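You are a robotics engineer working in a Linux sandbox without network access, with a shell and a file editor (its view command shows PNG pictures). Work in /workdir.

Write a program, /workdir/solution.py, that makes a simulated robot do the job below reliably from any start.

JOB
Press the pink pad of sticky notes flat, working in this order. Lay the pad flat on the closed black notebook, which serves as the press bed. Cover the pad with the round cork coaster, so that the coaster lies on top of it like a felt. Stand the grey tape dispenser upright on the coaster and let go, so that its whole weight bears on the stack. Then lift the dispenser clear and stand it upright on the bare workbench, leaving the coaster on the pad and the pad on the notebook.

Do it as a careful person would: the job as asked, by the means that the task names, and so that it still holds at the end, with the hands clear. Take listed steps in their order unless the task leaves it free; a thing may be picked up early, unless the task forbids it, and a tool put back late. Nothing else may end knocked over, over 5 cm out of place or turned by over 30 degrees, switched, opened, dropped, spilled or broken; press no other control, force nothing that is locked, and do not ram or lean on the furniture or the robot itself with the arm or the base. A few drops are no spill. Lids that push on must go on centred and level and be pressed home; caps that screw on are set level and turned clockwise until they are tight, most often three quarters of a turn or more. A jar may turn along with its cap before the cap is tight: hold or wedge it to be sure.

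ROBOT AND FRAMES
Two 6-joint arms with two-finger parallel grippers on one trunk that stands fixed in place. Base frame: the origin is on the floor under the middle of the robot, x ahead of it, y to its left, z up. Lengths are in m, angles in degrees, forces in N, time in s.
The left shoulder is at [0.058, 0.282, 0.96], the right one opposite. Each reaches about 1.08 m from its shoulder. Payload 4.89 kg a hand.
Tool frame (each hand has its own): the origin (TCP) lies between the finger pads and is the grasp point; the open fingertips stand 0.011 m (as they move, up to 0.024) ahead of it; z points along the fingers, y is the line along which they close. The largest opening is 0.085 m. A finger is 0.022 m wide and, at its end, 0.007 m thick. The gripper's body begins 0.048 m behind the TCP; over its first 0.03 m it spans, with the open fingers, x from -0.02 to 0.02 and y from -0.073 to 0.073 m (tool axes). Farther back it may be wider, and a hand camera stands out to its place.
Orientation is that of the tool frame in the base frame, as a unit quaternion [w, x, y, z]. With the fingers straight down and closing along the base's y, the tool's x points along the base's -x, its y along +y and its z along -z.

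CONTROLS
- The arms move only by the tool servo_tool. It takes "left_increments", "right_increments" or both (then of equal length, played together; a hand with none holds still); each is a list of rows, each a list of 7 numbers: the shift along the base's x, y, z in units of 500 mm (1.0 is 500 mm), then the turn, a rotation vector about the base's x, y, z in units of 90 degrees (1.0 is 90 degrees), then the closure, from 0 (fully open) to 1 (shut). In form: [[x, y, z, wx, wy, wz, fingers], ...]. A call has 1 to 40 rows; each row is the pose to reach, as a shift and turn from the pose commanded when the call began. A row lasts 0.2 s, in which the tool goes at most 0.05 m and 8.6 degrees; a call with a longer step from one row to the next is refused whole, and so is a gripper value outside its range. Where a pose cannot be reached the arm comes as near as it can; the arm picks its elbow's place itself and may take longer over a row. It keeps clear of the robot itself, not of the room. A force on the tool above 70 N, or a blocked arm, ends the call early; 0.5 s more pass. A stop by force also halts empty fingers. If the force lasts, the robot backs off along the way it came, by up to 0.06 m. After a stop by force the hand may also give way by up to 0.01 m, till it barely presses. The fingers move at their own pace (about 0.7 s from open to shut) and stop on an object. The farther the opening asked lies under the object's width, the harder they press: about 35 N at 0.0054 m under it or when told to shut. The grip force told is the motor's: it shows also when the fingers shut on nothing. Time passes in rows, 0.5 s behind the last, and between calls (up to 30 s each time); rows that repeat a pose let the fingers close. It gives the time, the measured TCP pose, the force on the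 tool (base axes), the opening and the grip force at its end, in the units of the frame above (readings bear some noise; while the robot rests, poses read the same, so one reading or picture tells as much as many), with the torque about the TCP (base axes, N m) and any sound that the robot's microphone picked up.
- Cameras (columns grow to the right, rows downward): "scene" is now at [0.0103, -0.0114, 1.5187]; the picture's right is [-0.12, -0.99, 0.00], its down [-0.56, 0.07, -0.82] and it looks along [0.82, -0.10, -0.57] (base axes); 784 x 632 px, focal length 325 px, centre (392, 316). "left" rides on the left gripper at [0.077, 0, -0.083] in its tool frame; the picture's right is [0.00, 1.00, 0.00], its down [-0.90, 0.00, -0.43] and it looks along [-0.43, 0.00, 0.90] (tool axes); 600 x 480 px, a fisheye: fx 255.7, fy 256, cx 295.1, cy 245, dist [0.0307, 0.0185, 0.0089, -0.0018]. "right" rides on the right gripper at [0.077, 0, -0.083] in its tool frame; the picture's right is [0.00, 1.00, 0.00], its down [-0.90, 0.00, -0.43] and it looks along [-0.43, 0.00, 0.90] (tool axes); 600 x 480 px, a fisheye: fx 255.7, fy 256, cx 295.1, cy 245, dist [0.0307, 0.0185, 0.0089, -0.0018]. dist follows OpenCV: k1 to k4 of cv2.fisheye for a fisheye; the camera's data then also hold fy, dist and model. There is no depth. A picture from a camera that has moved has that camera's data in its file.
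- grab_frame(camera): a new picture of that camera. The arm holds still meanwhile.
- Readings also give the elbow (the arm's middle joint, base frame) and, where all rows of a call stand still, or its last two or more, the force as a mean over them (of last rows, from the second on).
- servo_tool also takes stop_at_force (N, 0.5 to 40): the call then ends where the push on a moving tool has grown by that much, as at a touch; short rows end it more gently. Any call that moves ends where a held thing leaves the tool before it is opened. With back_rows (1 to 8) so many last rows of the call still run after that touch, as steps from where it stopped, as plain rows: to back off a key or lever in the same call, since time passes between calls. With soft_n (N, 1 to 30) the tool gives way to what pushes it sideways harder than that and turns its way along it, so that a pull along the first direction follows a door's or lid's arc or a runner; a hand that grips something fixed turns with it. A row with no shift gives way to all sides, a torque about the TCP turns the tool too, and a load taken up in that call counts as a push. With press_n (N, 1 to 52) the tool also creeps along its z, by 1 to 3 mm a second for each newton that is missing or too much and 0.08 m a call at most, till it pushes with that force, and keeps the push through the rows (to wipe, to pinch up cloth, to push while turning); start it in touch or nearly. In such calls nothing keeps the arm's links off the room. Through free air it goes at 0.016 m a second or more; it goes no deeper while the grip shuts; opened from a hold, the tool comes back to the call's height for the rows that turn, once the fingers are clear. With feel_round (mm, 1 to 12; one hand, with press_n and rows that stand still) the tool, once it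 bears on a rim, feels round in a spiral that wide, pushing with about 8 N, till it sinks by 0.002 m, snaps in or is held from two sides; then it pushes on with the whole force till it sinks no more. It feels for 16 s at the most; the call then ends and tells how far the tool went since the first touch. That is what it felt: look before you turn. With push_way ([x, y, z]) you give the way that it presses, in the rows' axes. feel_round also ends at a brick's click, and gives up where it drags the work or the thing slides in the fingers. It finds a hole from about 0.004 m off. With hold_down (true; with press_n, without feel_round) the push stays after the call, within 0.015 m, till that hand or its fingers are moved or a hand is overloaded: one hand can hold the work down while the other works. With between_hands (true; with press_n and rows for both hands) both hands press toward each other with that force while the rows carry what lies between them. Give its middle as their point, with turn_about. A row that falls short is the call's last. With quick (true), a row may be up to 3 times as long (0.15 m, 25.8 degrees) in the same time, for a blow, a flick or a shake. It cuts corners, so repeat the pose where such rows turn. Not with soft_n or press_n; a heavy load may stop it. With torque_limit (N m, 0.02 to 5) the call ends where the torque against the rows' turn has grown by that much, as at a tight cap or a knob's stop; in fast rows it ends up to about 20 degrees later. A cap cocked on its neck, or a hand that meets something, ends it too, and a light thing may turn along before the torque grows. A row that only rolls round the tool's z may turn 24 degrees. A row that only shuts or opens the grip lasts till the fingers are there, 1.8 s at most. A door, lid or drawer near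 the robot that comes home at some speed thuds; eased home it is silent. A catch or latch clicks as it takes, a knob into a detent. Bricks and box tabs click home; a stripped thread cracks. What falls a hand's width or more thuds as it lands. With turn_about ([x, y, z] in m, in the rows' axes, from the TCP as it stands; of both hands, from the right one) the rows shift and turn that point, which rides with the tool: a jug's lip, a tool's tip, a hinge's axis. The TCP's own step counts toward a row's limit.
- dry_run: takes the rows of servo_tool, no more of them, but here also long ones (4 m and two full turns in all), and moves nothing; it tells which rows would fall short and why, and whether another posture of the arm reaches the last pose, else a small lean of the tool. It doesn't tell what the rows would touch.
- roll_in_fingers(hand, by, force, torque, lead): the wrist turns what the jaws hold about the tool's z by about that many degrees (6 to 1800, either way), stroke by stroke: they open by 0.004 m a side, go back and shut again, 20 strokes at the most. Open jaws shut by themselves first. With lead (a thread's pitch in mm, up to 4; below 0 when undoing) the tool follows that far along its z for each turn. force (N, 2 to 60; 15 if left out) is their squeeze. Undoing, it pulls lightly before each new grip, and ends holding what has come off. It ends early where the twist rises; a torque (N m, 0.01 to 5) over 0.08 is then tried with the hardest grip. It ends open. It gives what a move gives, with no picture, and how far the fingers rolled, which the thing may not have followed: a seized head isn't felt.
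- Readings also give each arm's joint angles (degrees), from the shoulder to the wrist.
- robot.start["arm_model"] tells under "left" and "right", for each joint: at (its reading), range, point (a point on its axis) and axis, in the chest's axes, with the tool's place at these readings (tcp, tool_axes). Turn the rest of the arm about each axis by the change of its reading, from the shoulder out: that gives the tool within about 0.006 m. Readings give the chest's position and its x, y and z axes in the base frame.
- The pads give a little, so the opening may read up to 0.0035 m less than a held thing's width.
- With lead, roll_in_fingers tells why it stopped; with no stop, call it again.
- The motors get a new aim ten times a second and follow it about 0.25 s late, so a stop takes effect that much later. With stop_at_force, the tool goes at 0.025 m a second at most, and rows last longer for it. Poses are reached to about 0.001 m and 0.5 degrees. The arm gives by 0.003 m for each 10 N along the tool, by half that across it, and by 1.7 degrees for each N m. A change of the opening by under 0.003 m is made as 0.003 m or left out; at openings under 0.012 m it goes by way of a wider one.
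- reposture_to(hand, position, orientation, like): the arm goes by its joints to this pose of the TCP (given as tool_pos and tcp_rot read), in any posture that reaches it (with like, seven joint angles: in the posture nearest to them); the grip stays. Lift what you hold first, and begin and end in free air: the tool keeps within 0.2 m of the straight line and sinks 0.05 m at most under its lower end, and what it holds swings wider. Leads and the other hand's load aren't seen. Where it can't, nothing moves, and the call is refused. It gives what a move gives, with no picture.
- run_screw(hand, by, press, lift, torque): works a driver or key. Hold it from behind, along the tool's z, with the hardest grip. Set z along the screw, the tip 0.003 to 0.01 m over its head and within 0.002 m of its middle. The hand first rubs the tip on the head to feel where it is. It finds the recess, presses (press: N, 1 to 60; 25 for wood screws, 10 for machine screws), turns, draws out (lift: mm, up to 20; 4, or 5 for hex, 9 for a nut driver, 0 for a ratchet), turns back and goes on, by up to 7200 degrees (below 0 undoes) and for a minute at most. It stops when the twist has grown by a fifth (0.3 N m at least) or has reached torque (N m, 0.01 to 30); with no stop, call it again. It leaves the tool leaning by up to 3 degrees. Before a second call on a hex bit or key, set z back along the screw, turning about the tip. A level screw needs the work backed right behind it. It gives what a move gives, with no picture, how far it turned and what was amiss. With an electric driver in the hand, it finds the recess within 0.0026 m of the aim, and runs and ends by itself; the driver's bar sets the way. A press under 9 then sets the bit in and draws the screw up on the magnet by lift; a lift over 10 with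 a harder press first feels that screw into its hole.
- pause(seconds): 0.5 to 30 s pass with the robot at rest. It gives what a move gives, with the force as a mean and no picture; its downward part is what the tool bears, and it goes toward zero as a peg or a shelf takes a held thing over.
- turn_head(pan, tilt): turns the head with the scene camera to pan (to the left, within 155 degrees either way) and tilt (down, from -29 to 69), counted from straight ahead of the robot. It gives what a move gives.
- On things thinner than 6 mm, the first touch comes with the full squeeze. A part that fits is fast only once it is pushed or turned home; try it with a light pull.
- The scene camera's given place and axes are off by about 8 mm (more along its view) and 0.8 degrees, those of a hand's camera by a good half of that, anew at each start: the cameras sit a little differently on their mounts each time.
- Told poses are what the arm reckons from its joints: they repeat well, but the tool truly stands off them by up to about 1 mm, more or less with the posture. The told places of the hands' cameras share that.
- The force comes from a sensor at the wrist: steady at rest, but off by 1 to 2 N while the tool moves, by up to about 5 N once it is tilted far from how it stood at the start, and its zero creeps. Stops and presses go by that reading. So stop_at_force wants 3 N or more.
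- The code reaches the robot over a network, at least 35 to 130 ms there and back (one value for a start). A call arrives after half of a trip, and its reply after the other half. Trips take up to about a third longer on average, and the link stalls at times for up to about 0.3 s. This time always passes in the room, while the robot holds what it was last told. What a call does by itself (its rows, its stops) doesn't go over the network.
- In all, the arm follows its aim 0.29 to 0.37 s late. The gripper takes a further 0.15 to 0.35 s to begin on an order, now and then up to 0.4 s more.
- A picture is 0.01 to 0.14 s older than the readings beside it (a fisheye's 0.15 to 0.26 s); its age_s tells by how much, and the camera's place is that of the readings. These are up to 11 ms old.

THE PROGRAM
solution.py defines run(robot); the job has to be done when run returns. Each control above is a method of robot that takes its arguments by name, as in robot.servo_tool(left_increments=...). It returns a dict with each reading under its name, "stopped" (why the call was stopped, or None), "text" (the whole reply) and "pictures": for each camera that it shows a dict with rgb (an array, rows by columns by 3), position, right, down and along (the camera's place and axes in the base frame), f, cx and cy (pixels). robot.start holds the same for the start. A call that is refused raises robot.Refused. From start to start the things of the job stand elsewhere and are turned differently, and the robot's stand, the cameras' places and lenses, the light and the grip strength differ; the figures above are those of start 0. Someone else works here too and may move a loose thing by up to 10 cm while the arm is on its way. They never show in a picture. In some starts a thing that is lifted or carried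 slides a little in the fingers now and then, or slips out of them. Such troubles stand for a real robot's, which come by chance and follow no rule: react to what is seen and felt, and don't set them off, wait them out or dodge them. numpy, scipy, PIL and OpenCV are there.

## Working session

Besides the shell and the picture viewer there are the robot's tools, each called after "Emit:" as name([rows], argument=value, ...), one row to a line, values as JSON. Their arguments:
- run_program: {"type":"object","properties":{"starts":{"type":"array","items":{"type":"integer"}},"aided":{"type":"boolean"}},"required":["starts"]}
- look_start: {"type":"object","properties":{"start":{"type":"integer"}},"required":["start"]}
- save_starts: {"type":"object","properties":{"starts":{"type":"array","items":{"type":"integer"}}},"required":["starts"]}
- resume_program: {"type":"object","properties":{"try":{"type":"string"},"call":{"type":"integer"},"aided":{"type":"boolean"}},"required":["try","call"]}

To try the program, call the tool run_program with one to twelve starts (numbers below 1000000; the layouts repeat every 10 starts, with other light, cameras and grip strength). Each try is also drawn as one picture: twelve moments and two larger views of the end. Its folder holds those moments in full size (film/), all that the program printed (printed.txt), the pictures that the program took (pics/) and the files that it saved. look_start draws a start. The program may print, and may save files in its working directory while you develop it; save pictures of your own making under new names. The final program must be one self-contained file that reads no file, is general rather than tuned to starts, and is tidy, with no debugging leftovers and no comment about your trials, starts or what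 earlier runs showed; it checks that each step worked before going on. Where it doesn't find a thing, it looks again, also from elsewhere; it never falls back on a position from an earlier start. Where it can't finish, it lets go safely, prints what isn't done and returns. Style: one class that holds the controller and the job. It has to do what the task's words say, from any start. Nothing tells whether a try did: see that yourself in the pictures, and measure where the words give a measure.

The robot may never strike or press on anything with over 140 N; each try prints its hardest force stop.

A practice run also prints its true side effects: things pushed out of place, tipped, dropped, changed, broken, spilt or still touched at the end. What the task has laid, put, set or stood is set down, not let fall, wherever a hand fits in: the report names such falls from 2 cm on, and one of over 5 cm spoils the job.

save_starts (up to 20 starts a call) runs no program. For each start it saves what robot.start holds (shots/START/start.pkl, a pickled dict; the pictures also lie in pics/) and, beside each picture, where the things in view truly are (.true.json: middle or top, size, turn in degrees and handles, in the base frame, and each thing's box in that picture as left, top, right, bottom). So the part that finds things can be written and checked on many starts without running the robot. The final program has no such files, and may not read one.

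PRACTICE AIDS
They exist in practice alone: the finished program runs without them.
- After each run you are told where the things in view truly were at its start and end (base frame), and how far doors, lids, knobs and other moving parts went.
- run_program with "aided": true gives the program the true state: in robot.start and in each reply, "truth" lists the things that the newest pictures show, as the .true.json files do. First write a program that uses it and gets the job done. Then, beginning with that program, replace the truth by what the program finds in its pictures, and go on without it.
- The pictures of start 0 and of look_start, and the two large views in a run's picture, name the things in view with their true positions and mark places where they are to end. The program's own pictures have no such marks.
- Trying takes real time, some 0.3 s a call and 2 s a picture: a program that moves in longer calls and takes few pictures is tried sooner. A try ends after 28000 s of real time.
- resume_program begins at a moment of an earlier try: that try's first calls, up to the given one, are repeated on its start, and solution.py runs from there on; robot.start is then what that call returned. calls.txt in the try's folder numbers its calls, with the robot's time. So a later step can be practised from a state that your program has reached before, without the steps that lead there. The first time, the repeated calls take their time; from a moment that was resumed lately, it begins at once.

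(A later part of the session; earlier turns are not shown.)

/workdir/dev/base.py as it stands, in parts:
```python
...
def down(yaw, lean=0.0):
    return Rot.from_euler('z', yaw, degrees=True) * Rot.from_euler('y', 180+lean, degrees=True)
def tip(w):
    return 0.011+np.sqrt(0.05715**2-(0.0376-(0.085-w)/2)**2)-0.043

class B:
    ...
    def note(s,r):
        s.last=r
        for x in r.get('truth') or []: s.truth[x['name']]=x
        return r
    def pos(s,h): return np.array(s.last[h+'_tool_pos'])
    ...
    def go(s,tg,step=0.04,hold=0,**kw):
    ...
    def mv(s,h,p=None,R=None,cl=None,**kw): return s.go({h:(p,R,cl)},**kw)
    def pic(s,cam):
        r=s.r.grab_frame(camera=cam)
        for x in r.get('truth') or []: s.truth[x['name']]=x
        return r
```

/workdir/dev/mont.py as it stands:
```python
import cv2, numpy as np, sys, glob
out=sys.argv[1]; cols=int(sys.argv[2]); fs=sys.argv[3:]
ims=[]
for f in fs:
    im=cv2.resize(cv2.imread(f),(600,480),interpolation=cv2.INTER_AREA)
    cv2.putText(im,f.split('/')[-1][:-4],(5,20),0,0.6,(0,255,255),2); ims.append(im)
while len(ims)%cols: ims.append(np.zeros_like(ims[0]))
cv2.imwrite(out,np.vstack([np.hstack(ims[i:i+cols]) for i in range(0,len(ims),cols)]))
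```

```bash
cd /workdir; d=$(ls -d runs/* | tail -1); cat $d/printed.txt | cut -c1-220; ls $d/pics/*.png
```

```text
54.0 left aim [0.75 0.2  0.88] at [0.7495, 0.2005, 0.8809] F [0.0, -0.1, 0.0] T [0.03, -0.02, 0.01] w 0.0452 g 0.1 
54.0 right aim [0.72 0.05 0.88] at [0.72, 0.0499, 0.8794] F [-0.3, 0.1, 0.3] T [-0.01, -0.04, -0.02] w 0.0452 g 0.1 
55.3 left aim [0.7764 0.1785 0.86  ] at [0.7753, 0.1784, 0.8604] F [-0.2, 0.3, -0.1] T [-0.04, -0.05, 0.02] w 0.0452 g 0.0 
55.3 right aim [0.7056 0.0775 0.86  ] at [0.7058, 0.0773, 0.8599] F [-0.4, 0.2, 0.2] T [-0.01, -0.07, 0.02] w 0.0452 g 0.0 
56.7 left aim [0.7764 0.1785 0.8   ] at [0.7759, 0.1782, 0.8007] F [0.2, -0.1, 0.0] T [0.02, 0.02, 0.01] w 0.0452 g 0.1 
56.7 right aim [0.7056 0.0775 0.8   ] at [0.706, 0.0777, 0.8] F [-0.4, 0.5, 1.1] T [-0.08, -0.05, 0.03] w 0.0452 g 0.1 
{'name': 'coaster', 'centre': [0.741, 0.128, 0.763], 'size': [0.1, 0.1, 0.006], 'yaw': 72.0, 'tilt': 0, 'foot_top_z': [0.76, 0.766]}
59.9 left aim [0.7764 0.1785 0.775 ] at [0.7759, 0.1784, 0.7814] F [-0.5, 0.1, 0.6] T [-0.02, -0.06, 0.02] w 0.0452 g 0.1 stopped in row 12 (left hand): the force on the tool changed by as much as was asked; the commande
60.8 left aim [0.7764 0.1785 0.7826] at [0.7759, 0.1784, 0.7826] F [-0.3, 0.1, 0.4] T [-0.01, -0.05, 0.01] w 0.0452 g 0.1 
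62.4 right aim [0.7056 0.0775 0.775 ] at [0.7057, 0.0775, 0.7954] F [-0.3, 0.9, 1.2] T [-0.1, -0.05, 0.01] w 0.0452 g 0.4 stopped in row 5 (right hand): the force on the tool changed by as much as was asked; the commande
63.4 right aim [0.7056 0.0775 0.7966] at [0.7058, 0.0774, 0.7962] F [-0.4, 0.9, 0.2] T [-0.1, -0.05, 0.0] w 0.0452 g 0.0 
{'left': np.float64(0.7826), 'right': np.float64(0.7966)} 0.7823724424685888
64.9 left aim [0.7746 0.176  0.7826] at [0.7743, 0.1759, 0.7825] F [0.5, 0.1, 0.2] T [0.0, 0.06, 0.01] w 0.0452 g 0.0 
64.9 right aim [0.7074 0.08   0.7966] at [0.7076, 0.0801, 0.7965] F [-0.1, 0.9, 0.3] T [-0.11, -0.01, 0.0] w 0.0452 g 0.0 
66.3 left aim [0.7735 0.1744 0.7826] at [0.773, 0.1741, 0.7824] F [0.1, 0.2, 0.2] T [-0.03, 0.0, 0.0] w 0.0452 g 0.0 
66.3 right aim [0.7085 0.0816 0.7966] at [0.7084, 0.0816, 0.7964] F [-0.1, 0.4, 0.6] T [-0.05, 0.02, 0.01] w 0.0452 g 0.1 
67.6 left aim [0.7729 0.1736 0.7826] at [0.773, 0.1741, 0.7824] F [-0.4, 0.2, 0.4] T [-0.01, -0.07, 0.0] w 0.0452 g 0.0 
67.6 right aim [0.7091 0.0824 0.7966] at [0.7095, 0.0825, 0.7964] F [-0.4, 0.4, 0.4] T [-0.05, -0.04, 0.01] w 0.0452 g 0.1 
69.0 left aim [0.7723 0.1728 0.7826] at [0.7721, 0.1731, 0.7826] F [-0.4, 0.4, 0.1] T [-0.05, -0.05, 0.0] w 0.0452 g 0.0 
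69.0 right aim [0.7097 0.0832 0.7966] at [0.7097, 0.0836, 0.7964] F [-0.4, 0.1, 0.6] T [-0.02, -0.05, 0.01] w 0.0452 g 0.1 
70.3 left aim [0.7718 0.1719 0.7826] at [0.7718, 0.172, 0.7825] F [0.0, 0.6, 0.2] T [-0.07, 0.01, 0.02] w 0.0452 g 0.0 
70.3 right aim [0.7102 0.0841 0.7966] at [0.7107, 0.0844, 0.7965] F [-0.3, 0.1, 0.4] T [-0.02, -0.04, 0.0] w 0.0452 g 0.0 
72.2 left aim [0.7718 0.1719 0.7926] at [0.7714, 0.1723, 0.7923] F [-0.6, 0.1, 0.1] T [-0.01, -0.1, -0.01] w 0.0452 g 0.1 
72.2 right aim [0.7102 0.0841 0.8066] at [0.7106, 0.0844, 0.806] F [-0.5, 0.5, 0.0] T [-0.08, -0.04, -0.01] w 0.0452 g 0.1 
74.0 left aim [0.7718 0.1719 0.8186] at [0.7715, 0.1721, 0.8185] F [-0.4, 0.2, -0.2] T [-0.03, -0.07, 0.0] w 0.0452 g 0.1 
74.0 right aim [0.7102 0.0841 0.8326] at [0.7105, 0.0841, 0.8323] F [-0.6, -0.1, 0.6] T [0.03, -0.07, -0.03] w 0.0452 g 0.1 
{'name': 'coaster', 'centre': [0.74, 0.127, 0.763], 'size': [0.1, 0.1, 0.006], 'yaw': 72.0, 'tilt': 0, 'foot_top_z': [0.76, 0.766]}
76.5 left aim [0.7648 0.0839 0.8186] at [0.7646, 0.084, 0.8186] F [-0.2, 0.4, 0.0] T [-0.04, -0.04, 0.0] w 0.0452 g 0.1 
76.5 right aim [ 0.7032 -0.0039  0.8326] at [0.7033, -0.0039, 0.8321] F [0.0, 0.7, 0.8] T [-0.1, 0.02, -0.01] w 0.0452 g 0.0 
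78.8 left aim [ 0.7578 -0.0041  0.8186] at [0.7573, -0.0042, 0.8184] F [0.1, 0.2, -0.1] T [-0.03, 0.0, 0.0] w 0.0452 g 0.0 
78.8 right aim [ 0.6962 -0.0919  0.8326] at [0.6966, -0.092, 0.8324] F [-0.1, 0.9, 0.6] T [-0.12, 0.01, 0.0] w 0.0452 g 0.1 
{'name': 'coaster', 'centre': [0.74, 0.127, 0.763], 'size': [0.1, 0.1, 0.006], 'yaw': 72.0, 'tilt': 0, 'foot_top_z': [0.76, 0.766]}
81.8 left aim [ 0.7578 -0.0041  0.8006] at [0.7573, -0.0044, 0.8007] F [0.1, 0.6, 0.2] T [-0.09, 0.0, 0.03] w 0.0452 g 0.1 
81.8 right aim [ 0.6962 -0.0919  0.8146] at [0.6967, -0.0916, 0.8144] F [-0.6, 0.2, 0.6] T [-0.02, -0.06, 0.01] w 0.0452 g 0.0 
83.7 left aim [0.7635 0.0041 0.8006] at [0.7632, 0.0038, 0.8003] F [-0.4, 0.0, -0.1] T [-0.02, -0.09, 0.01] w 0.0452 g 0.1 
83.7 right aim [ 0.6905 -0.1001  0.8146] at [0.6909, -0.1002, 0.8148] F [-0.2, 0.8, 0.3] T [-0.11, 0.01, 0.0] w 0.0452 g 0.1 
85.5 left aim [0.7658 0.0074 0.8826] at [0.7654, 0.0072, 0.882] F [-0.5, -0.2, -0.6] T [0.04, -0.09, -0.01] w 0.0452 g 0.1 
85.5 right aim [ 0.6882 -0.1034  0.8966] at [0.6887, -0.1038, 0.8962] F [-0.2, 0.8, 0.2] T [-0.11, -0.01, 0.0] w 0.0452 g 0.0 
{'name': 'coaster', 'centre': [0.74, 0.127, 0.763], 'size': [0.1, 0.1, 0.006], 'yaw': 72.0, 'tilt': 0, 'foot_top_z': [0.76, 0.766]} {'name': 'sticky notes', 'centre': [0.727, -0.048, 0.778], 'size': [0.076, 0.076, 0.01],
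runs/005_start0/pics/049_left.png
runs/005_start0/pics/050_right.png
runs/005_start0/pics/053_left.png
runs/005_start0/pics/054_right.png
runs/005_start0/pics/067_left.png
runs/005_start0/pics/068_right.png
runs/005_start0/pics/071_left.png
runs/005_start0/pics/072_right.png
runs/005_start0/pics/076_left.png
runs/005_start0/pics/077_right.png
runs/005_start0/pics/082_left.png
runs/005_start0/pics/083_right.png
```

```bash
cd /workdir; cat dev/base.py > solution.py; cat >> solution.py <<'E'

def run(robot):
    b=B(robot)
    b.go({'left':([0.75,0.2,0.88],down(-90),0.75),'right':([0.70,-0.05,0.88],None,None)})
    b.pic('left')
    c=np.array(b.truth['coaster']['centre']); c[2]=0; Z=np.array([0,0,1.])
    b.mv('left',c+Z*0.80)
    b.mv('left',c+Z*0.78,stop_at_force=3,step=0.002)
    z=b.pos('left')[2]
    b.mv('left',c+Z*(z-0.0015),hold=2)
    b.mv('left',c+Z*(z-0.0015)+[-0.02,0.035,0],step=0.008,hold=2)
    b.pic('left'); print(b.truth['coaster'])
    b.mv('left',c+Z*(z-0.0015)+[-0.04,0.07,0],step=0.008,hold=2)
    b.pic('left'); print(b.truth['coaster'])
    b.mv('left',c+Z*0.86+[-0.04,0.07,0])
    b.pic('left'); print(b.truth['coaster'])
    c=np.array(b.truth['coaster']['centre']); c[2]=0
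    w=0.045; d=np.sqrt(0.05**2-(w/2)**2)+0.011
    a=20
    u=np.array([np.sin(np.radians(a)),np.cos(np.radians(a)),0]); Z=np.array([0,0,1.])
    RL=down(-90-a); RR=down(90-a); cl=1-w/0.085
    b.go({'left':(c+u*(d+0.006)+Z*0.86,RL,cl),'right':(c-u*(d+0.006)+Z*0.86,RR,cl)})
    b.go({'left':(c+u*(d+0.006)+Z*0.80,RL,cl),'right':(c-u*(d+0.006)+Z*0.80,RR,cl)},step=0.02)
    b.pic('left'); b.pic('right'); print(b.truth['coaster'])
    z={}
    for h,s in (('left',1),('right',-1)):
        b.mv(h,c+s*u*(d+0.006)+Z*0.775,stop_at_force=3,step=0.002)
        z[h]=b.pos(h)[2]+0.0012
        b.mv(h,c+s*u*(d+0.006)+Z*z[h])
    print(z,0.76+tip(w))
    def both(c,g,dz,**k): return b.go({'left':(c+u*g+Z*(z['left']+dz),None,None),'right':(c-u*g+Z*(z['right']+dz),None,None)},**k)
    for g in (0.003,0.001,0,-0.001,-0.002):
        both(c,d+g,0,step=0.002,hold=2)
    b.pic('left'); b.pic('right')
    g=d-0.002
    both(c,g,0.01,step=0.005,hold=2)
    both(c,g,0.036,step=0.01,hold=2)
    b.pic('left'); b.pic('right'); print(b.truth['coaster'])
    t=np.array(b.truth['sticky notes']['centre']); t[2]=0
    both((c+t)/2,g,0.036,step=0.015,hold=2)
    both(t,g,0.036,step=0.015,hold=2)
    b.pic('left'); b.pic('right'); print(b.truth['coaster'])
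    both(t,g,0.018,step=0.002,stop_at_force=3)
    dz=b.cmd['left'][0][2]-z['left']
    both(t,d+0.008,dz,step=0.002)
    both(t,d+0.012,0.1,step=0.02)
    b.pic('left'); b.pic('right'); print(b.truth['coaster'],b.truth['sticky notes'])
E
```

```text
(no output)
```

Emit:
resume_program(try="004_start0", call=38, aided=true)

```text
start 0: the program ran to its end; ended at 101 s after 39 calls; force stops 0; side effects: none; picture: runs/006_start0/film.png
truly, at the start (base frame, m): sticky notes middle [0.831, -0.413, 0.765], turned 109.0 degrees; notebook middle [0.727, -0.048, 0.766], turned 11.0 degrees; coaster middle [0.679, 0.202, 0.763], turned 73.0 degrees; tape dispenser middle [0.8, 0.433, 0.796], turned -67.0 degrees; plywood workbench top [0.97, -0.1, 0.76], turned 180.0 degrees
truly, at the end (base frame, m): sticky notes middle [0.727, -0.048, 0.778], turned 90.0 degrees; notebook middle [0.727, -0.048, 0.766], turned 11.0 degrees; coaster middle [0.726, -0.048, 0.786], turned 72.0 degrees; plywood workbench top [0.97, -0.1, 0.76], turned 180.0 degrees; orange memory stick middle [0.922, -0.023, 0.764], turned -76.0 degrees; teal memory stick middle [0.914, -0.06, 0.764], turned -108.0 degrees; mobile phone middle [0.965, 0.087, 0.764], turned -156.0 degrees; remote dim key middle [0.932, -0.188, 0.771], slid to -0.0 (shut 0.0, open 0.002); light strip remote middle [0.94, -0.155, 0.765], turned 180.0 degrees; remote colour key middle [0.945, -0.157, 0.771], slid to -0.0 (shut 0.0, open 0.002); remote power key middle [0.957, -0.127, 0.771], slid to -0.0 (shut 0.0, open 0.002); rechargeable battery middle [0.956, -0.251, 0.771], turned -176.0 degrees; rechargeable battery middle [0.963, -0.268, 0.771], turned -177.0 degrees; rechargeable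 battery middle [0.957, -0.297, 0.771], turned -12.0 degrees; battery tray middle [0.96, -0.29, 0.767], turned 180.0 degrees; rechargeable battery middle [0.964, -0.326, 0.771], turned -167.0 degrees
truly, parts that move: remote dim key slides from 0 (shut) to 2 (open) mm: -0 at the start, -0 to -0 on the way, -0 at the end; remote colour key slides from 0 (shut) to 2 (open) mm: -0 at the start, -0 to -0 on the way, -0 at the end; remote power key slides from 0 (shut) to 2 (open) mm: -0 at the start, -0 to -0 on the way, -0 at the end
56 g 0.3 
86.8 right aim [0.7087 0.1116 0.7939] at [0.7086, 0.1105, 0.7935] F [-1.2, -2.6, 0.7] T [-0.08, -0.03, -0.05] w 0.0452 g 0.3 
88.5 left aim [0.7453 0.2124 0.8187] at [0.745, 0.2131, 0.8185] F [1.7, 2.4, -0.3] T [0.01, -0.03, 0.06] w 0.0456 g 1.0 
88.5 right aim [0.7087 0.1116 0.8199] at [0.7083, 0.11, 0.8193] F [-2.0, -2.0, -0.3] T [-0.05, -0.01, 0.0] w 0.0452 g 0.7 
{'name': 'coaster', 'centre': [0.726, 0.161, 0.799], 'size': [0.1, 0.1, 0.006], 'yaw': 71.0, 'tilt': 0, 'foot_top_z': [0.796, 0.802]}
91.4 left aim [0.7453 0.1074 0.8187] at [0.7456, 0.1082, 0.8189] F [1.5, 3.2, 0.1] T [0.0, -0.04, 0.06] w 0.0456 g 0.5 
91.4 right aim [0.7087 0.0066 0.8199] at [0.7087, 0.0056, 0.8196] F [-1.8, -2.1, 0.3] T [-0.12, 0.03, 0.02] w 0.0456 g 0.8 
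94.2 left aim [0.7453 0.0024 0.8187] at [0.7453, 0.0029, 0.8182] F [2.1, 3.1, 0.1] T [0.06, -0.03, 0.07] w 0.0456 g 1.4 
94.2 right aim [ 0.7087 -0.0984  0.8199] at [0.7087, -0.0996, 0.8196] F [-2.3, -2.4, 0.7] T [-0.15, 0.02, 0.04] w 0.0456 g 0.7 
{'name': 'coaster', 'centre': [0.727, -0.049, 0.799], 'size': [0.1, 0.1, 0.006], 'yaw': 71.0, 'tilt': 0, 'foot_top_z': [0.796, 0.802]}
97.0 left aim [0.7453 0.0024 0.8007] at [0.7452, 0.0029, 0.8046] F [1.2, 1.5, -0.1] T [-0.03, 0.02, 0.05] w 0.0456 g 1.2 stopped in row 10 (right hand): the force on the tool changed by as much as was asked; the commanded pose now lies on the row's line, as far along as the tool got
97.0 right aim [ 0.7087 -0.0984  0.8019] at [0.7083, -0.1001, 0.806] F [-1.7, -1.0, 0.8] T [-0.01, -0.06, 0.01] w 0.0452 g 0.3 stopped in row 10 (right hand): the force on the tool changed by as much as was asked; the commanded pose now lies on the row's line, as far along as the tool got
99.0 left aim [0.7488 0.0118 0.8046] at [0.7486, 0.0117, 0.8049] F [-0.1, -0.1, -0.6] T [0.01, -0.04, 0.01] w 0.0452 g 0.0 
99.0 right aim [ 0.7052 -0.1078  0.8058] at [0.7055, -0.1084, 0.8057] F [-0.6, 0.8, 0.6] T [-0.12, -0.07, 0.02] w 0.0452 g 0.1 
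100.5 left aim [0.7501 0.0156 0.8827] at [0.7496, 0.0155, 0.8829] F [0.0, -0.2, -0.2] T [0.03, -0.01, 0.0] w 0.0452 g 0.1 
100.5 right aim [ 0.7039 -0.1116  0.8839] at [0.7039, -0.1122, 0.8835] F [-0.3, 0.6, -0.1] T [-0.06, -0.03, -0.04] w 0.0452 g 0.1 
{'name': 'coaster', 'centre': [0.726, -0.048, 0.786], 'size': [0.1, 0.1, 0.006], 'yaw': 72.0, 'tilt': 0, 'foot_top_z': [0.783, 0.789]} {'name': 'sticky notes', 'centre': [0.727, -0.048, 0.778], 'size': [0.076, 0.076, 0.01], 'yaw': 90.0, 'tilt': 0, 'foot_top_z': [0.773, 0.783]}
```

```bash
cd /workdir; d=$(ls -d runs/* | tail -1); cat $d/printed.txt | cut -c1-180; ls $d/pics/*.png | xargs -n1 basename | xargs
```

```text
54.8 left aim [0.75 0.2  0.88] at [0.7494, 0.2004, 0.8802] F [0.0, 0.0, 0.0] T [0.01, -0.01, 0.0] w 0.0211 g 0.0 
54.8 right aim [ 0.7  -0.05  0.88] at [0.7002, -0.0505, 0.8804] F [-0.3, 0.3, 0.1] T [-0.05, -0.03, -0.02] w 0.0452 g 0.1 
56.3 left aim [0.741 0.128 0.8  ] at [0.7404, 0.128, 0.8004] F [0.0, 0.3, 0.2] T [-0.05, 0.01, 0.0] w 0.0211 g 0.1 
58.6 left aim [0.741 0.128 0.78 ] at [0.7404, 0.1281, 0.7895] F [-0.2, 0.2, 0.8] T [-0.03, -0.04, 0.02] w 0.0211 g 0.1 stopped in row 9 (left hand): the force on the tool changed b
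59.9 left aim [0.741 0.128 0.788] at [0.7404, 0.1281, 0.7895] F [-0.8, 0.4, 2.6] T [-0.03, -0.11, 0.01] w 0.0211 g 0.1 
62.3 left aim [0.721 0.163 0.788] at [0.7206, 0.1626, 0.7895] F [1.0, -1.2, 5.0] T [-0.12, -0.08, 0.01] w 0.0211 g 0.2 
{'name': 'coaster', 'centre': [0.735, 0.143, 0.763], 'size': [0.1, 0.1, 0.006], 'yaw': 72.0, 'tilt': 0, 'foot_top_z': [0.76, 0.766]}
64.7 left aim [0.701 0.198 0.788] at [0.7006, 0.198, 0.7895] F [0.6, -1.9, 5.8] T [-0.05, -0.08, -0.02] w 0.0218 g 0.8 
{'name': 'coaster', 'centre': [0.727, 0.161, 0.763], 'size': [0.1, 0.1, 0.006], 'yaw': 72.0, 'tilt': 0, 'foot_top_z': [0.76, 0.766]}
65.9 left aim [0.701 0.198 0.86 ] at [0.7002, 0.1983, 0.8596] F [0.2, 0.6, -0.3] T [-0.08, 0.01, 0.0] w 0.0211 g 0.0 
{'name': 'coaster', 'centre': [0.727, 0.162, 0.763], 'size': [0.1, 0.1, 0.006], 'yaw': 72.0, 'tilt': 0, 'foot_top_z': [0.76, 0.766]}
67.5 left aim [0.7481 0.2199 0.86  ] at [0.747, 0.2203, 0.8595] F [0.1, 0.5, 0.4] T [-0.08, 0.01, 0.01] w 0.0452 g 0.0 
67.5 right aim [0.7059 0.1041 0.86  ] at [0.7063, 0.1034, 0.86] F [-0.3, -0.3, 0.6] T [0.09, -0.05, 0.01] w 0.0452 g 0.0 
69.8 left aim [0.7481 0.2199 0.8   ] at [0.7476, 0.22, 0.8002] F [-0.2, 0.2, -0.2] T [-0.03, -0.05, 0.01] w 0.0452 g 0.1 
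69.8 right aim [0.7059 0.1041 0.8   ] at [0.7063, 0.1036, 0.8005] F [-0.5, 0.6, 1.2] T [-0.08, -0.05, 0.01] w 0.0452 g 0.0 
{'name': 'coaster', 'centre': [0.727, 0.162, 0.763], 'size': [0.1, 0.1, 0.006], 'yaw': 72.0, 'tilt': 0, 'foot_top_z': [0.76, 0.766]}
73.0 left aim [0.7481 0.2199 0.775 ] at [0.7475, 0.2199, 0.7815] F [0.1, 0.5, 0.4] T [-0.04, 0.03, 0.03] w 0.0452 g 0.0 stopped in row 12 (left hand): the force on the tool changed
73.9 left aim [0.7481 0.2199 0.7827] at [0.7476, 0.2197, 0.7826] F [0.6, 0.1, 0.1] T [-0.02, 0.08, 0.01] w 0.0452 g 0.0 
76.9 right aim [0.7059 0.1041 0.775 ] at [0.7062, 0.1036, 0.7827] F [-0.2, 0.6, 1.0] T [-0.08, -0.02, 0.0] w 0.0452 g 0.0 stopped in row 12 (right hand): the force on the tool chan
77.8 right aim [0.7059 0.1041 0.7839] at [0.7062, 0.1035, 0.7835] F [-0.3, 0.8, 0.6] T [-0.11, -0.04, 0.0] w 0.0452 g 0.0 
{'left': np.float64(0.7827), 'right': np.float64(0.7838999999999999)} 0.7823724424685888
79.5 left aim [0.7471 0.2171 0.7827] at [0.7464, 0.2169, 0.7826] F [0.4, 0.5, -0.4] T [-0.08, 0.05, 0.0] w 0.0452 g 0.0 
79.5 right aim [0.7069 0.1069 0.7839] at [0.7068, 0.1062, 0.7837] F [-0.3, 0.9, 0.7] T [-0.12, -0.02, 0.01] w 0.0452 g 0.0 
80.8 left aim [0.7464 0.2152 0.7827] at [0.7461, 0.2147, 0.7826] F [0.1, 0.6, -0.2] T [-0.07, 0.02, 0.0] w 0.0452 g 0.0 
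80.8 right aim [0.7076 0.1088 0.7839] at [0.7083, 0.1082, 0.7838] F [-0.1, 0.1, 0.3] T [0.0, 0.01, 0.0] w 0.0452 g 0.1 
82.2 left aim [0.746  0.2143 0.7827] at [0.7458, 0.2138, 0.7826] F [0.1, 0.0, 0.0] T [0.0, 0.02, 0.01] w 0.0452 g 0.1 
82.2 right aim [0.708  0.1097 0.7839] at [0.7083, 0.1093, 0.7836] F [-0.5, 0.1, 0.3] T [0.0, -0.06, 0.0] w 0.0452 g 0.1 
83.5 left aim [0.7457 0.2134 0.7827] at [0.7458, 0.2139, 0.7826] F [-0.1, 0.2, -0.2] T [-0.03, -0.02, 0.0] w 0.0452 g 0.1 
83.5 right aim [0.7083 0.1106 0.7839] at [0.7084, 0.1102, 0.7837] F [-0.5, 0.3, 0.4] T [-0.04, -0.06, -0.01] w 0.0452 g 0.1 
84.8 left aim [0.7453 0.2124 0.7827] at [0.7455, 0.2131, 0.7826] F [1.3, 2.9, 0.0] T [-0.02, -0.02, 0.05] w 0.0456 g 0.6 
84.8 right aim [0.7087 0.1116 0.7839] at [0.7084, 0.1105, 0.7836] F [-1.7, -2.2, 0.8] T [-0.07, -0.03, 0.0] w 0.0452 g 0.1 
86.8 left aim [0.7453 0.2124 0.7927] at [0.7458, 0.213, 0.7921] F [1.1, 3.4, -0.3] T [-0.02, 0.01, 0.0] w 0.0456 g 0.3 
86.8 right aim [0.7087 0.1116 0.7939] at [0.7086, 0.1105, 0.7935] F [-1.2, -2.6, 0.7] T [-0.08, -0.03, -0.05] w 0.0452 g 0.3 
88.5 left aim [0.7453 0.2124 0.8187] at [0.745, 0.2131, 0.8185] F [1.7, 2.4, -0.3] T [0.01, -0.03, 0.06] w 0.0456 g 1.0 
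88.5 right aim [0.7087 0.1116 0.8199] at [0.7083, 0.11, 0.8193] F [-2.0, -2.0, -0.3] T [-0.05, -0.01, 0.0] w 0.0452 g 0.7 
{'name': 'coaster', 'centre': [0.726, 0.161, 0.799], 'size': [0.1, 0.1, 0.006], 'yaw': 71.0, 'tilt': 0, 'foot_top_z': [0.796, 0.802]}
91.4 left aim [0.7453 0.1074 0.8187] at [0.7456, 0.1082, 0.8189] F [1.5, 3.2, 0.1] T [0.0, -0.04, 0.06] w 0.0456 g 0.5 
91.4 right aim [0.7087 0.0066 0.8199] at [0.7087, 0.0056, 0.8196] F [-1.8, -2.1, 0.3] T [-0.12, 0.03, 0.02] w 0.0456 g 0.8 
94.2 left aim [0.7453 0.0024 0.8187] at [0.7453, 0.0029, 0.8182] F [2.1, 3.1, 0.1] T [0.06, -0.03, 0.07] w 0.0456 g 1.4 
94.2 right aim [ 0.7087 -0.0984  0.8199] at [0.7087, -0.0996, 0.8196] F [-2.3, -2.4, 0.7] T [-0.15, 0.02, 0.04] w 0.0456 g 0.7 
{'name': 'coaster', 'centre': [0.727, -0.049, 0.799], 'size': [0.1, 0.1, 0.006], 'yaw': 71.0, 'tilt': 0, 'foot_top_z': [0.796, 0.802]}
97.0 left aim [0.7453 0.0024 0.8007] at [0.7452, 0.0029, 0.8046] F [1.2, 1.5, -0.1] T [-0.03, 0.02, 0.05] w 0.0456 g 1.2 stopped in row 10 (right hand): the force on the tool chang
97.0 right aim [ 0.7087 -0.0984  0.8019] at [0.7083, -0.1001, 0.806] F [-1.7, -1.0, 0.8] T [-0.01, -0.06, 0.01] w 0.0452 g 0.3 stopped in row 10 (right hand): the force on the tool
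99.0 left aim [0.7488 0.0118 0.8046] at [0.7486, 0.0117, 0.8049] F [-0.1, -0.1, -0.6] T [0.01, -0.04, 0.01] w 0.0452 g 0.0 
99.0 right aim [ 0.7052 -0.1078  0.8058] at [0.7055, -0.1084, 0.8057] F [-0.6, 0.8, 0.6] T [-0.12, -0.07, 0.02] w 0.0452 g 0.1 
100.5 left aim [0.7501 0.0156 0.8827] at [0.7496, 0.0155, 0.8829] F [0.0, -0.2, -0.2] T [0.03, -0.01, 0.0] w 0.0452 g 0.1 
100.5 right aim [ 0.7039 -0.1116  0.8839] at [0.7039, -0.1122, 0.8835] F [-0.3, 0.6, -0.1] T [-0.06, -0.03, -0.04] w 0.0452 g 0.1 
{'name': 'coaster', 'centre': [0.726, -0.048, 0.786], 'size': [0.1, 0.1, 0.006], 'yaw': 72.0, 'tilt': 0, 'foot_top_z': [0.783, 0.789]} {'name': 'sticky notes', 'centre': [0.727, -0
049_left.png 056_left.png 058_left.png 060_left.png 064_left.png 065_right.png 078_left.png 079_right.png 082_left.png 083_right.png 087_left.png 088_right.png 093_left.png 094_right.png
```

```bash
cd /workdir; cat dev/base.py > solution.py; cat >> solution.py <<'E'

def run(robot):
    b=B(robot); Z=np.array([0,0,1.])
    b.go({'left':([0.75,0.35,0.95],down(0),0),'right':([0.55,-0.35,0.95],down(0),0)})
    b.pic('left')
    for k in range(2):
        d=b.truth['tape dispenser']; c=np.array(d['centre']); c[2]=0; yaw=d['yaw']
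        b.mv('left',c+Z*0.86,down(yaw))
        b.pic('left'); print(b.truth['tape dispenser'])
    d=b.truth['tape dispenser']; c=np.array(d['centre']); c[2]=0; yaw=d['yaw']
    ax=np.array([np.cos(np.radians(yaw)),np.sin(np.radians(yaw)),0]); ay=np.cross(Z,ax)
    for off,y,z in ((0.077*ax,yaw,0.87),(0.077*ax+0.06*ay,yaw,0.87),(0.0*ax+0.0*ay,yaw+90,0.87),(-0.06*ay,yaw+90,0.87),(-0.1*ay,yaw+90,0.82),(-0.1*ay,yaw+90,0.87)):
        b.mv('left',c+off+Z*z,down(y)); b.pic('left')
    b.mv('left',c+Z*0.87,down(yaw))
    b.mv('left',c+Z*0.795,step=0.003,stop_at_force=4)
    b.pic('left')
    print(b.note(robot.pause(seconds=2))['left_ft_force'],b.last['left_torque'])
    b.mv('left',cl=1-0.045/0.085,hold=5)
    b.pic('left')
    b.mv('left',c+Z*0.835,step=0.008)
    print(b.note(robot.pause(seconds=2))['left_ft_force'],b.last['left_torque'])
    b.pic('left'); print(b.truth['tape dispenser'])
    t=np.array([0.727,-0.048,0])
    b.mv('left',t+Z*0.835,down(-45),step=0.02)
    print(b.note(robot.pause(seconds=2))['left_ft_force'],b.last['left_torque'])
    b.pic('left'); print(b.truth['tape dispenser']); b.pic('scene')
    b.mv('left',t+Z*0.815,step=0.002,stop_at_force=4)
    print(b.note(robot.pause(seconds=2))['left_ft_force'],b.last['left_torque'])
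    b.mv('left',cl=0,hold=4)
    b.pic('left')
    b.mv('left',t+Z*0.9,step=0.02)
    b.pic('left'); print(b.truth['tape dispenser'],b.truth['coaster']); b.pic('scene'); b.pic('right')
E
```

```text
(no output)
```

Emit:
resume_program(try="006_start0", call=77, aided=true)

```text
start 0: the program ran to its end; ended at 155 s after 39 calls; force stops 0; side effects: none; picture: runs/007_start0/film.png
truly, at the start (base frame, m): sticky notes middle [0.831, -0.413, 0.765], turned 109.0 degrees; notebook middle [0.727, -0.048, 0.766], turned 11.0 degrees; coaster middle [0.679, 0.202, 0.763], turned 73.0 degrees; tape dispenser middle [0.8, 0.433, 0.796], turned -67.0 degrees; plywood workbench top [0.97, -0.1, 0.76], turned 180.0 degrees
truly, at the end (base frame, m): sticky notes middle [0.727, -0.048, 0.778], turned 90.0 degrees; notebook middle [0.727, -0.048, 0.766], turned 11.0 degrees; coaster middle [0.727, -0.048, 0.786], turned 72.0 degrees; tape dispenser middle [0.728, -0.049, 0.825], turned -45.0 degrees; plywood workbench top [0.97, -0.1, 0.76], turned 180.0 degrees; teal memory stick middle [0.914, -0.06, 0.764], turned -108.0 degrees; orange memory stick middle [0.922, -0.023, 0.764], turned -76.0 degrees; light strip remote middle [0.94, -0.155, 0.765], turned 180.0 degrees; remote power key middle [0.957, -0.127, 0.771], slid to -0.0 (shut 0.0, open 0.002); remote colour key middle [0.945, -0.157, 0.771], slid to -0.0 (shut 0.0, open 0.002); remote dim key middle [0.932, -0.188, 0.771], slid to -0.0 (shut 0.0, open 0.002); mobile phone middle [0.965, 0.087, 0.764], turned -156.0 degrees; rechargeable battery middle [0.956, -0.251, 0.771], turned -176.0 degrees; rechargeable battery middle [0.963, -0.268, 0.771], turned -177.0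 degrees; battery tray middle [0.96, -0.29, 0.767], turned 180.0 degrees; rechargeable battery middle [0.957, -0.297, 0.771], turned -12.0 degrees
truly, parts that move: remote dim key slides from 0 (shut) to 2 (open) mm: -0 at the start, -0 to -0 on the way, -0 at the end; remote colour key slides from 0 (shut) to 2 (open) mm: -0 at the start, -0 to -0 on the way, -0 at the end; remote power key slides from 0 (shut) to 2 (open) mm: -0 at the start, -0 to -0 on the way, -0 at the end
3, 0.0] w 0.0853 g 0.1 
112.2 left aim [0.8853 0.3856 0.87  ] at [0.8857, 0.3859, 0.8699] F [-0.1, 0.0, -0.2] T [-0.01, -0.02, 0.02] w 0.0853 g 0.0 
115.4 left aim [0.8   0.433 0.87 ] at [0.8003, 0.433, 0.8697] F [0.1, 0.5, -0.3] T [-0.06, 0.01, 0.01] w 0.0853 g 0.1 
116.7 left aim [0.7448 0.4096 0.87  ] at [0.7445, 0.4097, 0.8698] F [-0.6, 0.1, 0.0] T [0.0, -0.08, 0.01] w 0.0853 g 0.0 
117.9 left aim [0.7079 0.3939 0.82  ] at [0.7078, 0.3947, 0.8198] F [-0.2, 0.5, -0.1] T [-0.05, -0.04, 0.01] w 0.0853 g 0.1 
119.1 left aim [0.7079 0.3939 0.87  ] at [0.7086, 0.3943, 0.8698] F [0.2, 0.3, -0.3] T [-0.03, 0.02, 0.0] w 0.0853 g 0.2 
122.3 left aim [0.8   0.433 0.87 ] at [0.7999, 0.4334, 0.8693] F [-0.1, 0.2, -0.3] T [-0.04, -0.03, 0.0] w 0.0853 g 0.0 
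128.1 left aim [0.8   0.433 0.795] at [0.8002, 0.4334, 0.7946] F [0.1, -0.4, 0.2] T [0.06, 0.01, 0.02] w 0.0853 g 0.0 
[0.0, 0.1, -0.2] [0.0, 0.0, 0.02]
133.3 left aim [0.8   0.433 0.795] at [0.8001, 0.4333, 0.7947] F [-0.1, 0.0, -0.1] T [0.27, 0.35, 0.13] w 0.0581 g 35.5 
135.1 left aim [0.8   0.433 0.835] at [0.8003, 0.4336, 0.8345] F [-0.2, 0.2, -6.0] T [-0.02, -0.04, -0.01] w 0.0581 g 35.1 
[-0.1, 0.5, -6.2] [-0.07, -0.03, -0.01]
{'name': 'tape dispenser', 'centre': [0.801, 0.433, 0.835], 'size': [0.15, 0.058, 0.072], 'yaw': -67.0, 'tilt': 0, 'foot_top_z': [0.799, 0.871]}
143.5 left aim [ 0.727 -0.048  0.835] at [0.727, -0.0479, 0.8348] F [0.3, 0.3, -6.6] T [-0.04, 0.04, 0.01] w 0.0581 g 34.8 
[0.1, 0.3, -6.5] [-0.04, 0.02, 0.01]
{'name': 'tape dispenser', 'centre': [0.727, -0.048, 0.836], 'size': [0.15, 0.058, 0.072], 'yaw': -45.0, 'tilt': 0, 'foot_top_z': [0.8, 0.872]}
148.6 left aim [ 0.727 -0.048  0.815] at [0.7271, -0.0478, 0.8238] F [0.2, 0.5, -4.1] T [-0.08, -0.09, 0.02] w 0.0581 g 34.5 stopped in row 9 (left hand): the force on the tool changed by as much as was asked; the commanded pose now lies on the row's line, as far along as the tool got
[0.1, 0.5, -5.3] [-0.06, -0.03, 0.02]
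153.3 left aim [ 0.727  -0.048   0.8238] at [0.7272, -0.0479, 0.8239] F [0.3, 0.1, -0.1] T [-0.01, 0.04, 0.02] w 0.0853 g 0.1 
154.9 left aim [ 0.727 -0.048  0.9  ] at [0.727, -0.0481, 0.8997] F [0.2, 0.3, -0.8] T [-0.03, 0.01, 0.0] w 0.0853 g 0.1 
{'name': 'tape dispenser', 'centre': [0.728, -0.049, 0.825], 'size': [0.15, 0.058, 0.072], 'yaw': -45.0, 'tilt': 0, 'foot_top_z': [0.789, 0.861]} {'name': 'coaster', 'centre': [0.727, -0.048, 0.786], 'size': [0.1, 0.1, 0.006], 'yaw': 72.0, 'tilt': 0, 'foot_top_z': [0.783, 0.789]}
```

```bash
cd /workdir; d=$(ls -d runs/* | tail -1); tail -3 runs/006_start0/calls.txt; cat $d/printed.txt | cut -c1-180; ls $d/pics/*.png | xargs -n1 basename | xargs
```

```text
75 100.5 s servo_tool
76 100.6 s grab_frame
77 100.6 s grab_frame
104.2 left aim [0.75 0.35 0.95] at [0.7499, 0.3501, 0.95] F [-0.3, 0.0, -0.3] T [0.02, -0.07, 0.0] w 0.0853 g 0.1 
104.2 right aim [ 0.55 -0.35  0.95] at [0.55, -0.3497, 0.9502] F [-0.3, 0.2, 0.7] T [0.0, -0.04, -0.01] w 0.0853 g 0.1 
106.8 left aim [0.8   0.433 0.86 ] at [0.8003, 0.4333, 0.8598] F [0.1, 0.2, 0.1] T [-0.02, -0.01, 0.01] w 0.0853 g 0.0 
{'name': 'tape dispenser', 'centre': [0.8, 0.433, 0.796], 'size': [0.15, 0.058, 0.072], 'yaw': -67.0, 'tilt': 0, 'foot_top_z': [0.76, 0.832]}
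107.9 left aim [0.8   0.433 0.86 ] at [0.8003, 0.4331, 0.8598] F [0.1, 0.0, 0.5] T [0.0, -0.01, 0.01] w 0.0853 g 0.1 
{'name': 'tape dispenser', 'centre': [0.8, 0.433, 0.796], 'size': [0.15, 0.058, 0.072], 'yaw': -67.0, 'tilt': 0, 'foot_top_z': [0.76, 0.832]}
110.0 left aim [0.8301 0.3621 0.87  ] at [0.8304, 0.3633, 0.8702] F [0.3, -0.1, -0.2] T [0.01, 0.03, 0.0] w 0.0853 g 0.1 
112.2 left aim [0.8853 0.3856 0.87  ] at [0.8857, 0.3859, 0.8699] F [-0.1, 0.0, -0.2] T [-0.01, -0.02, 0.02] w 0.0853 g 0.0 
115.4 left aim [0.8   0.433 0.87 ] at [0.8003, 0.433, 0.8697] F [0.1, 0.5, -0.3] T [-0.06, 0.01, 0.01] w 0.0853 g 0.1 
116.7 left aim [0.7448 0.4096 0.87  ] at [0.7445, 0.4097, 0.8698] F [-0.6, 0.1, 0.0] T [0.0, -0.08, 0.01] w 0.0853 g 0.0 
117.9 left aim [0.7079 0.3939 0.82  ] at [0.7078, 0.3947, 0.8198] F [-0.2, 0.5, -0.1] T [-0.05, -0.04, 0.01] w 0.0853 g 0.1 
119.1 left aim [0.7079 0.3939 0.87  ] at [0.7086, 0.3943, 0.8698] F [0.2, 0.3, -0.3] T [-0.03, 0.02, 0.0] w 0.0853 g 0.2 
122.3 left aim [0.8   0.433 0.87 ] at [0.7999, 0.4334, 0.8693] F [-0.1, 0.2, -0.3] T [-0.04, -0.03, 0.0] w 0.0853 g 0.0 
128.1 left aim [0.8   0.433 0.795] at [0.8002, 0.4334, 0.7946] F [0.1, -0.4, 0.2] T [0.06, 0.01, 0.02] w 0.0853 g 0.0 
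[0.0, 0.1, -0.2] [0.0, 0.0, 0.02]
133.3 left aim [0.8   0.433 0.795] at [0.8001, 0.4333, 0.7947] F [-0.1, 0.0, -0.1] T [0.27, 0.35, 0.13] w 0.0581 g 35.5 
135.1 left aim [0.8   0.433 0.835] at [0.8003, 0.4336, 0.8345] F [-0.2, 0.2, -6.0] T [-0.02, -0.04, -0.01] w 0.0581 g 35.1 
[-0.1, 0.5, -6.2] [-0.07, -0.03, -0.01]
{'name': 'tape dispenser', 'centre': [0.801, 0.433, 0.835], 'size': [0.15, 0.058, 0.072], 'yaw': -67.0, 'tilt': 0, 'foot_top_z': [0.799, 0.871]}
143.5 left aim [ 0.727 -0.048  0.835] at [0.727, -0.0479, 0.8348] F [0.3, 0.3, -6.6] T [-0.04, 0.04, 0.01] w 0.0581 g 34.8 
[0.1, 0.3, -6.5] [-0.04, 0.02, 0.01]
{'name': 'tape dispenser', 'centre': [0.727, -0.048, 0.836], 'size': [0.15, 0.058, 0.072], 'yaw': -45.0, 'tilt': 0, 'foot_top_z': [0.8, 0.872]}
148.6 left aim [ 0.727 -0.048  0.815] at [0.7271, -0.0478, 0.8238] F [0.2, 0.5, -4.1] T [-0.08, -0.09, 0.02] w 0.0581 g 34.5 stopped in row 9 (left hand): the force on the tool cha
[0.1, 0.5, -5.3] [-0.06, -0.03, 0.02]
153.3 left aim [ 0.727  -0.048   0.8238] at [0.7272, -0.0479, 0.8239] F [0.3, 0.1, -0.1] T [-0.01, 0.04, 0.02] w 0.0853 g 0.1 
154.9 left aim [ 0.727 -0.048  0.9  ] at [0.727, -0.0481, 0.8997] F [0.2, 0.3, -0.8] T [-0.03, 0.01, 0.0] w 0.0853 g 0.1 
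{'name': 'tape dispenser', 'centre': [0.728, -0.049, 0.825], 'size': [0.15, 0.058, 0.072], 'yaw': -45.0, 'tilt': 0, 'foot_top_z': [0.789, 0.861]} {'name': 'coaster', 'centre': [0.7
095_right.png 098_left.png 100_left.png 102_left.png 105_left.png 107_left.png 109_left.png 112_left.png 114_left.png 116_left.png 120_left.png 123_left.png 127_left.png 131_left.png 132_scene.png 136_left.png 139_left.png 140_scene.png 141_right.png
```

```bash
cd /workdir; ls runs; P=runs/007_start0/pics; python3 dev/mont.py dev/a.png 3 $P/102_left.png $P/105_left.png $P/107_left.png $P/109_left.png $P/112_left.png $P/116_left.png $P/120_left.png $P/131_left.png $P/139_left.png
```

```text
002_start0
003_start0
004_start0
005_start0
006_start0
007_start0
```

View /workdir/dev/a.png

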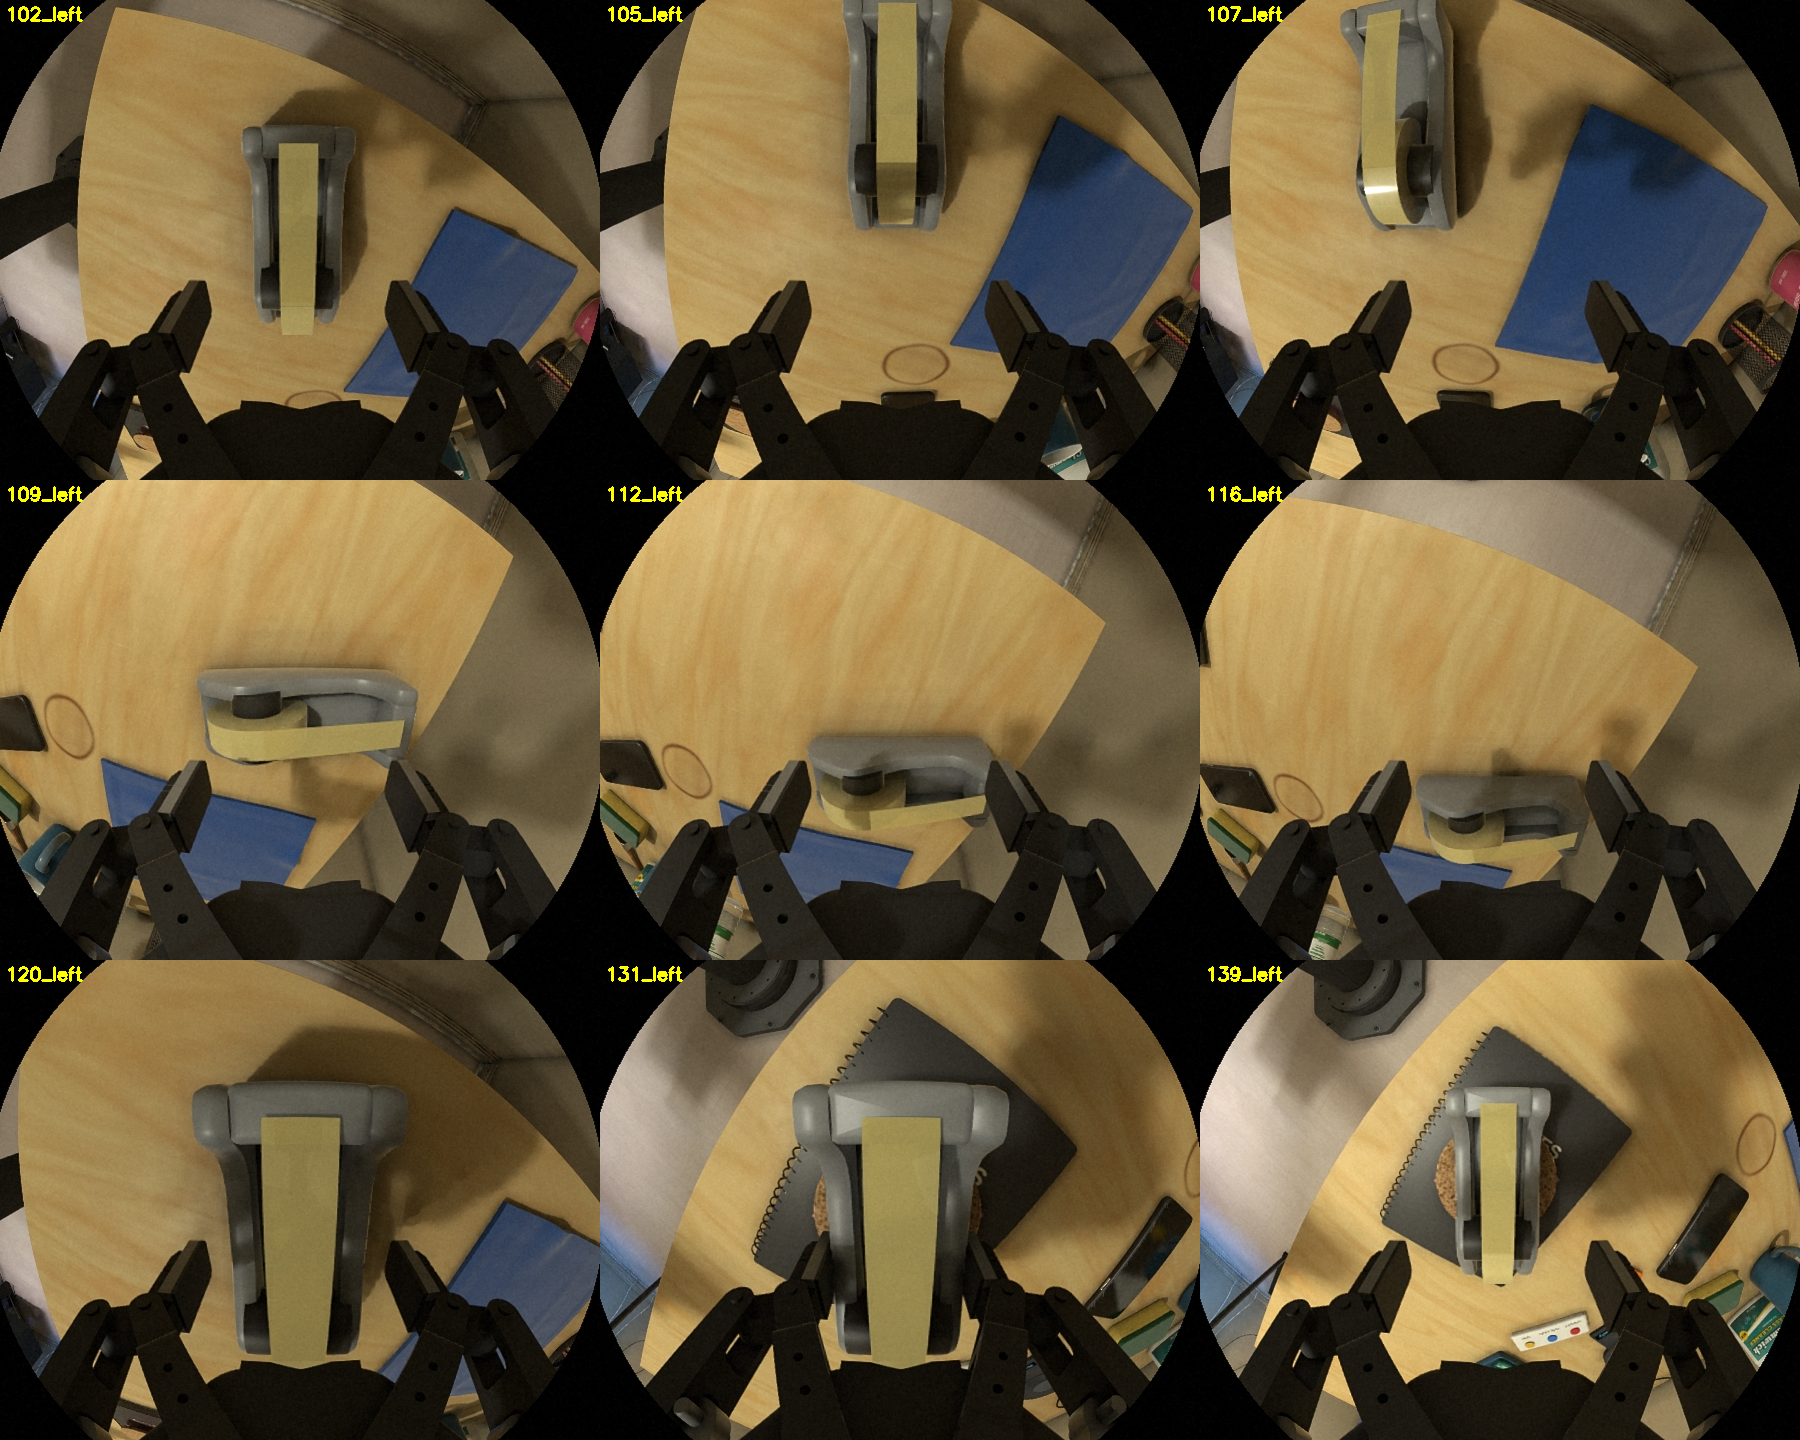

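```bash
cd /workdir; cat dev/base.py > solution.py; cat >> solution.py <<'E'

def run(robot):
    import json
    b=B(robot); Z=np.array([0,0,1.]); log=[]
    def shot(h,tag):
        r=b.pic(h); p=dict(r['pictures'][h]); 
        p['png']=cv2.imencode('.png',p.pop('rgb'))[1]
        log.append(dict(tag=tag,hand=h,pic=p,truth={k:dict(v) for k,v in b.truth.items() if k in('sticky notes','notebook','coaster','tape dispenser','plywood workbench')},pos=b.pos(h),quat=b.last[h+'_tcp_rot'],width=b.last[h+'_width']))
    def over(h,c,yaw,z,back,tag):
        c=np.array(c); c[2]=0
        b.mv(h,c+Z*z+back*np.array([np.cos(np.radians(yaw)),np.sin(np.radians(yaw)),0]),down(yaw),hold=2); shot(h,tag)
    b.go({'left':([0.80,0.38,0.98],down(0),0),'right':([0.80,-0.40,0.98],down(0),0)},hold=2)
    shot('left','s');shot('right','s')
    b.mv('left',[0.80,0.10,0.98],hold=2); shot('left','s')
    b.go({'left':([0.6,0.45,0.98],None,0),'right':([0.80,-0.12,0.98],None,0)},hold=2); shot('right','s')
    T=lambda n:b.truth[n]['centre']
    over('right',T('notebook'),0,0.90,0.03,'nb')
    over('right',T('sticky notes'),-80,0.90,0.0,'pad')
    over('right',T('sticky notes'),0,0.93,0.05,'pad')
    over('right',T('sticky notes'),80,0.85,0.03,'pad')
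    y=(b.truth['sticky notes']['yaw']+45)%90-45
    over('right',T('sticky notes'),y,0.80,0.0,'padlow')
    b.mv('right',[0.6,-0.45,0.95],down(0))
    over('left',T('coaster'),80,0.90,0.0,'co')
    over('left',T('coaster'),0,0.93,0.05,'co')
    over('left',T('coaster'),-80,0.87,0.03,'co')
    over('left',T('coaster'),-90,0.85,-0.06,'colow')
    y=(b.truth['tape dispenser']['yaw']+90)%180-90
    over('left',T('tape dispenser'),0,0.93,0.05,'di')
    over('left',T('tape dispenser'),y,0.87,0.0,'di')
    pickle.dump(log,open('log.pkl','wb'))
E
```

```text
(no output)
```

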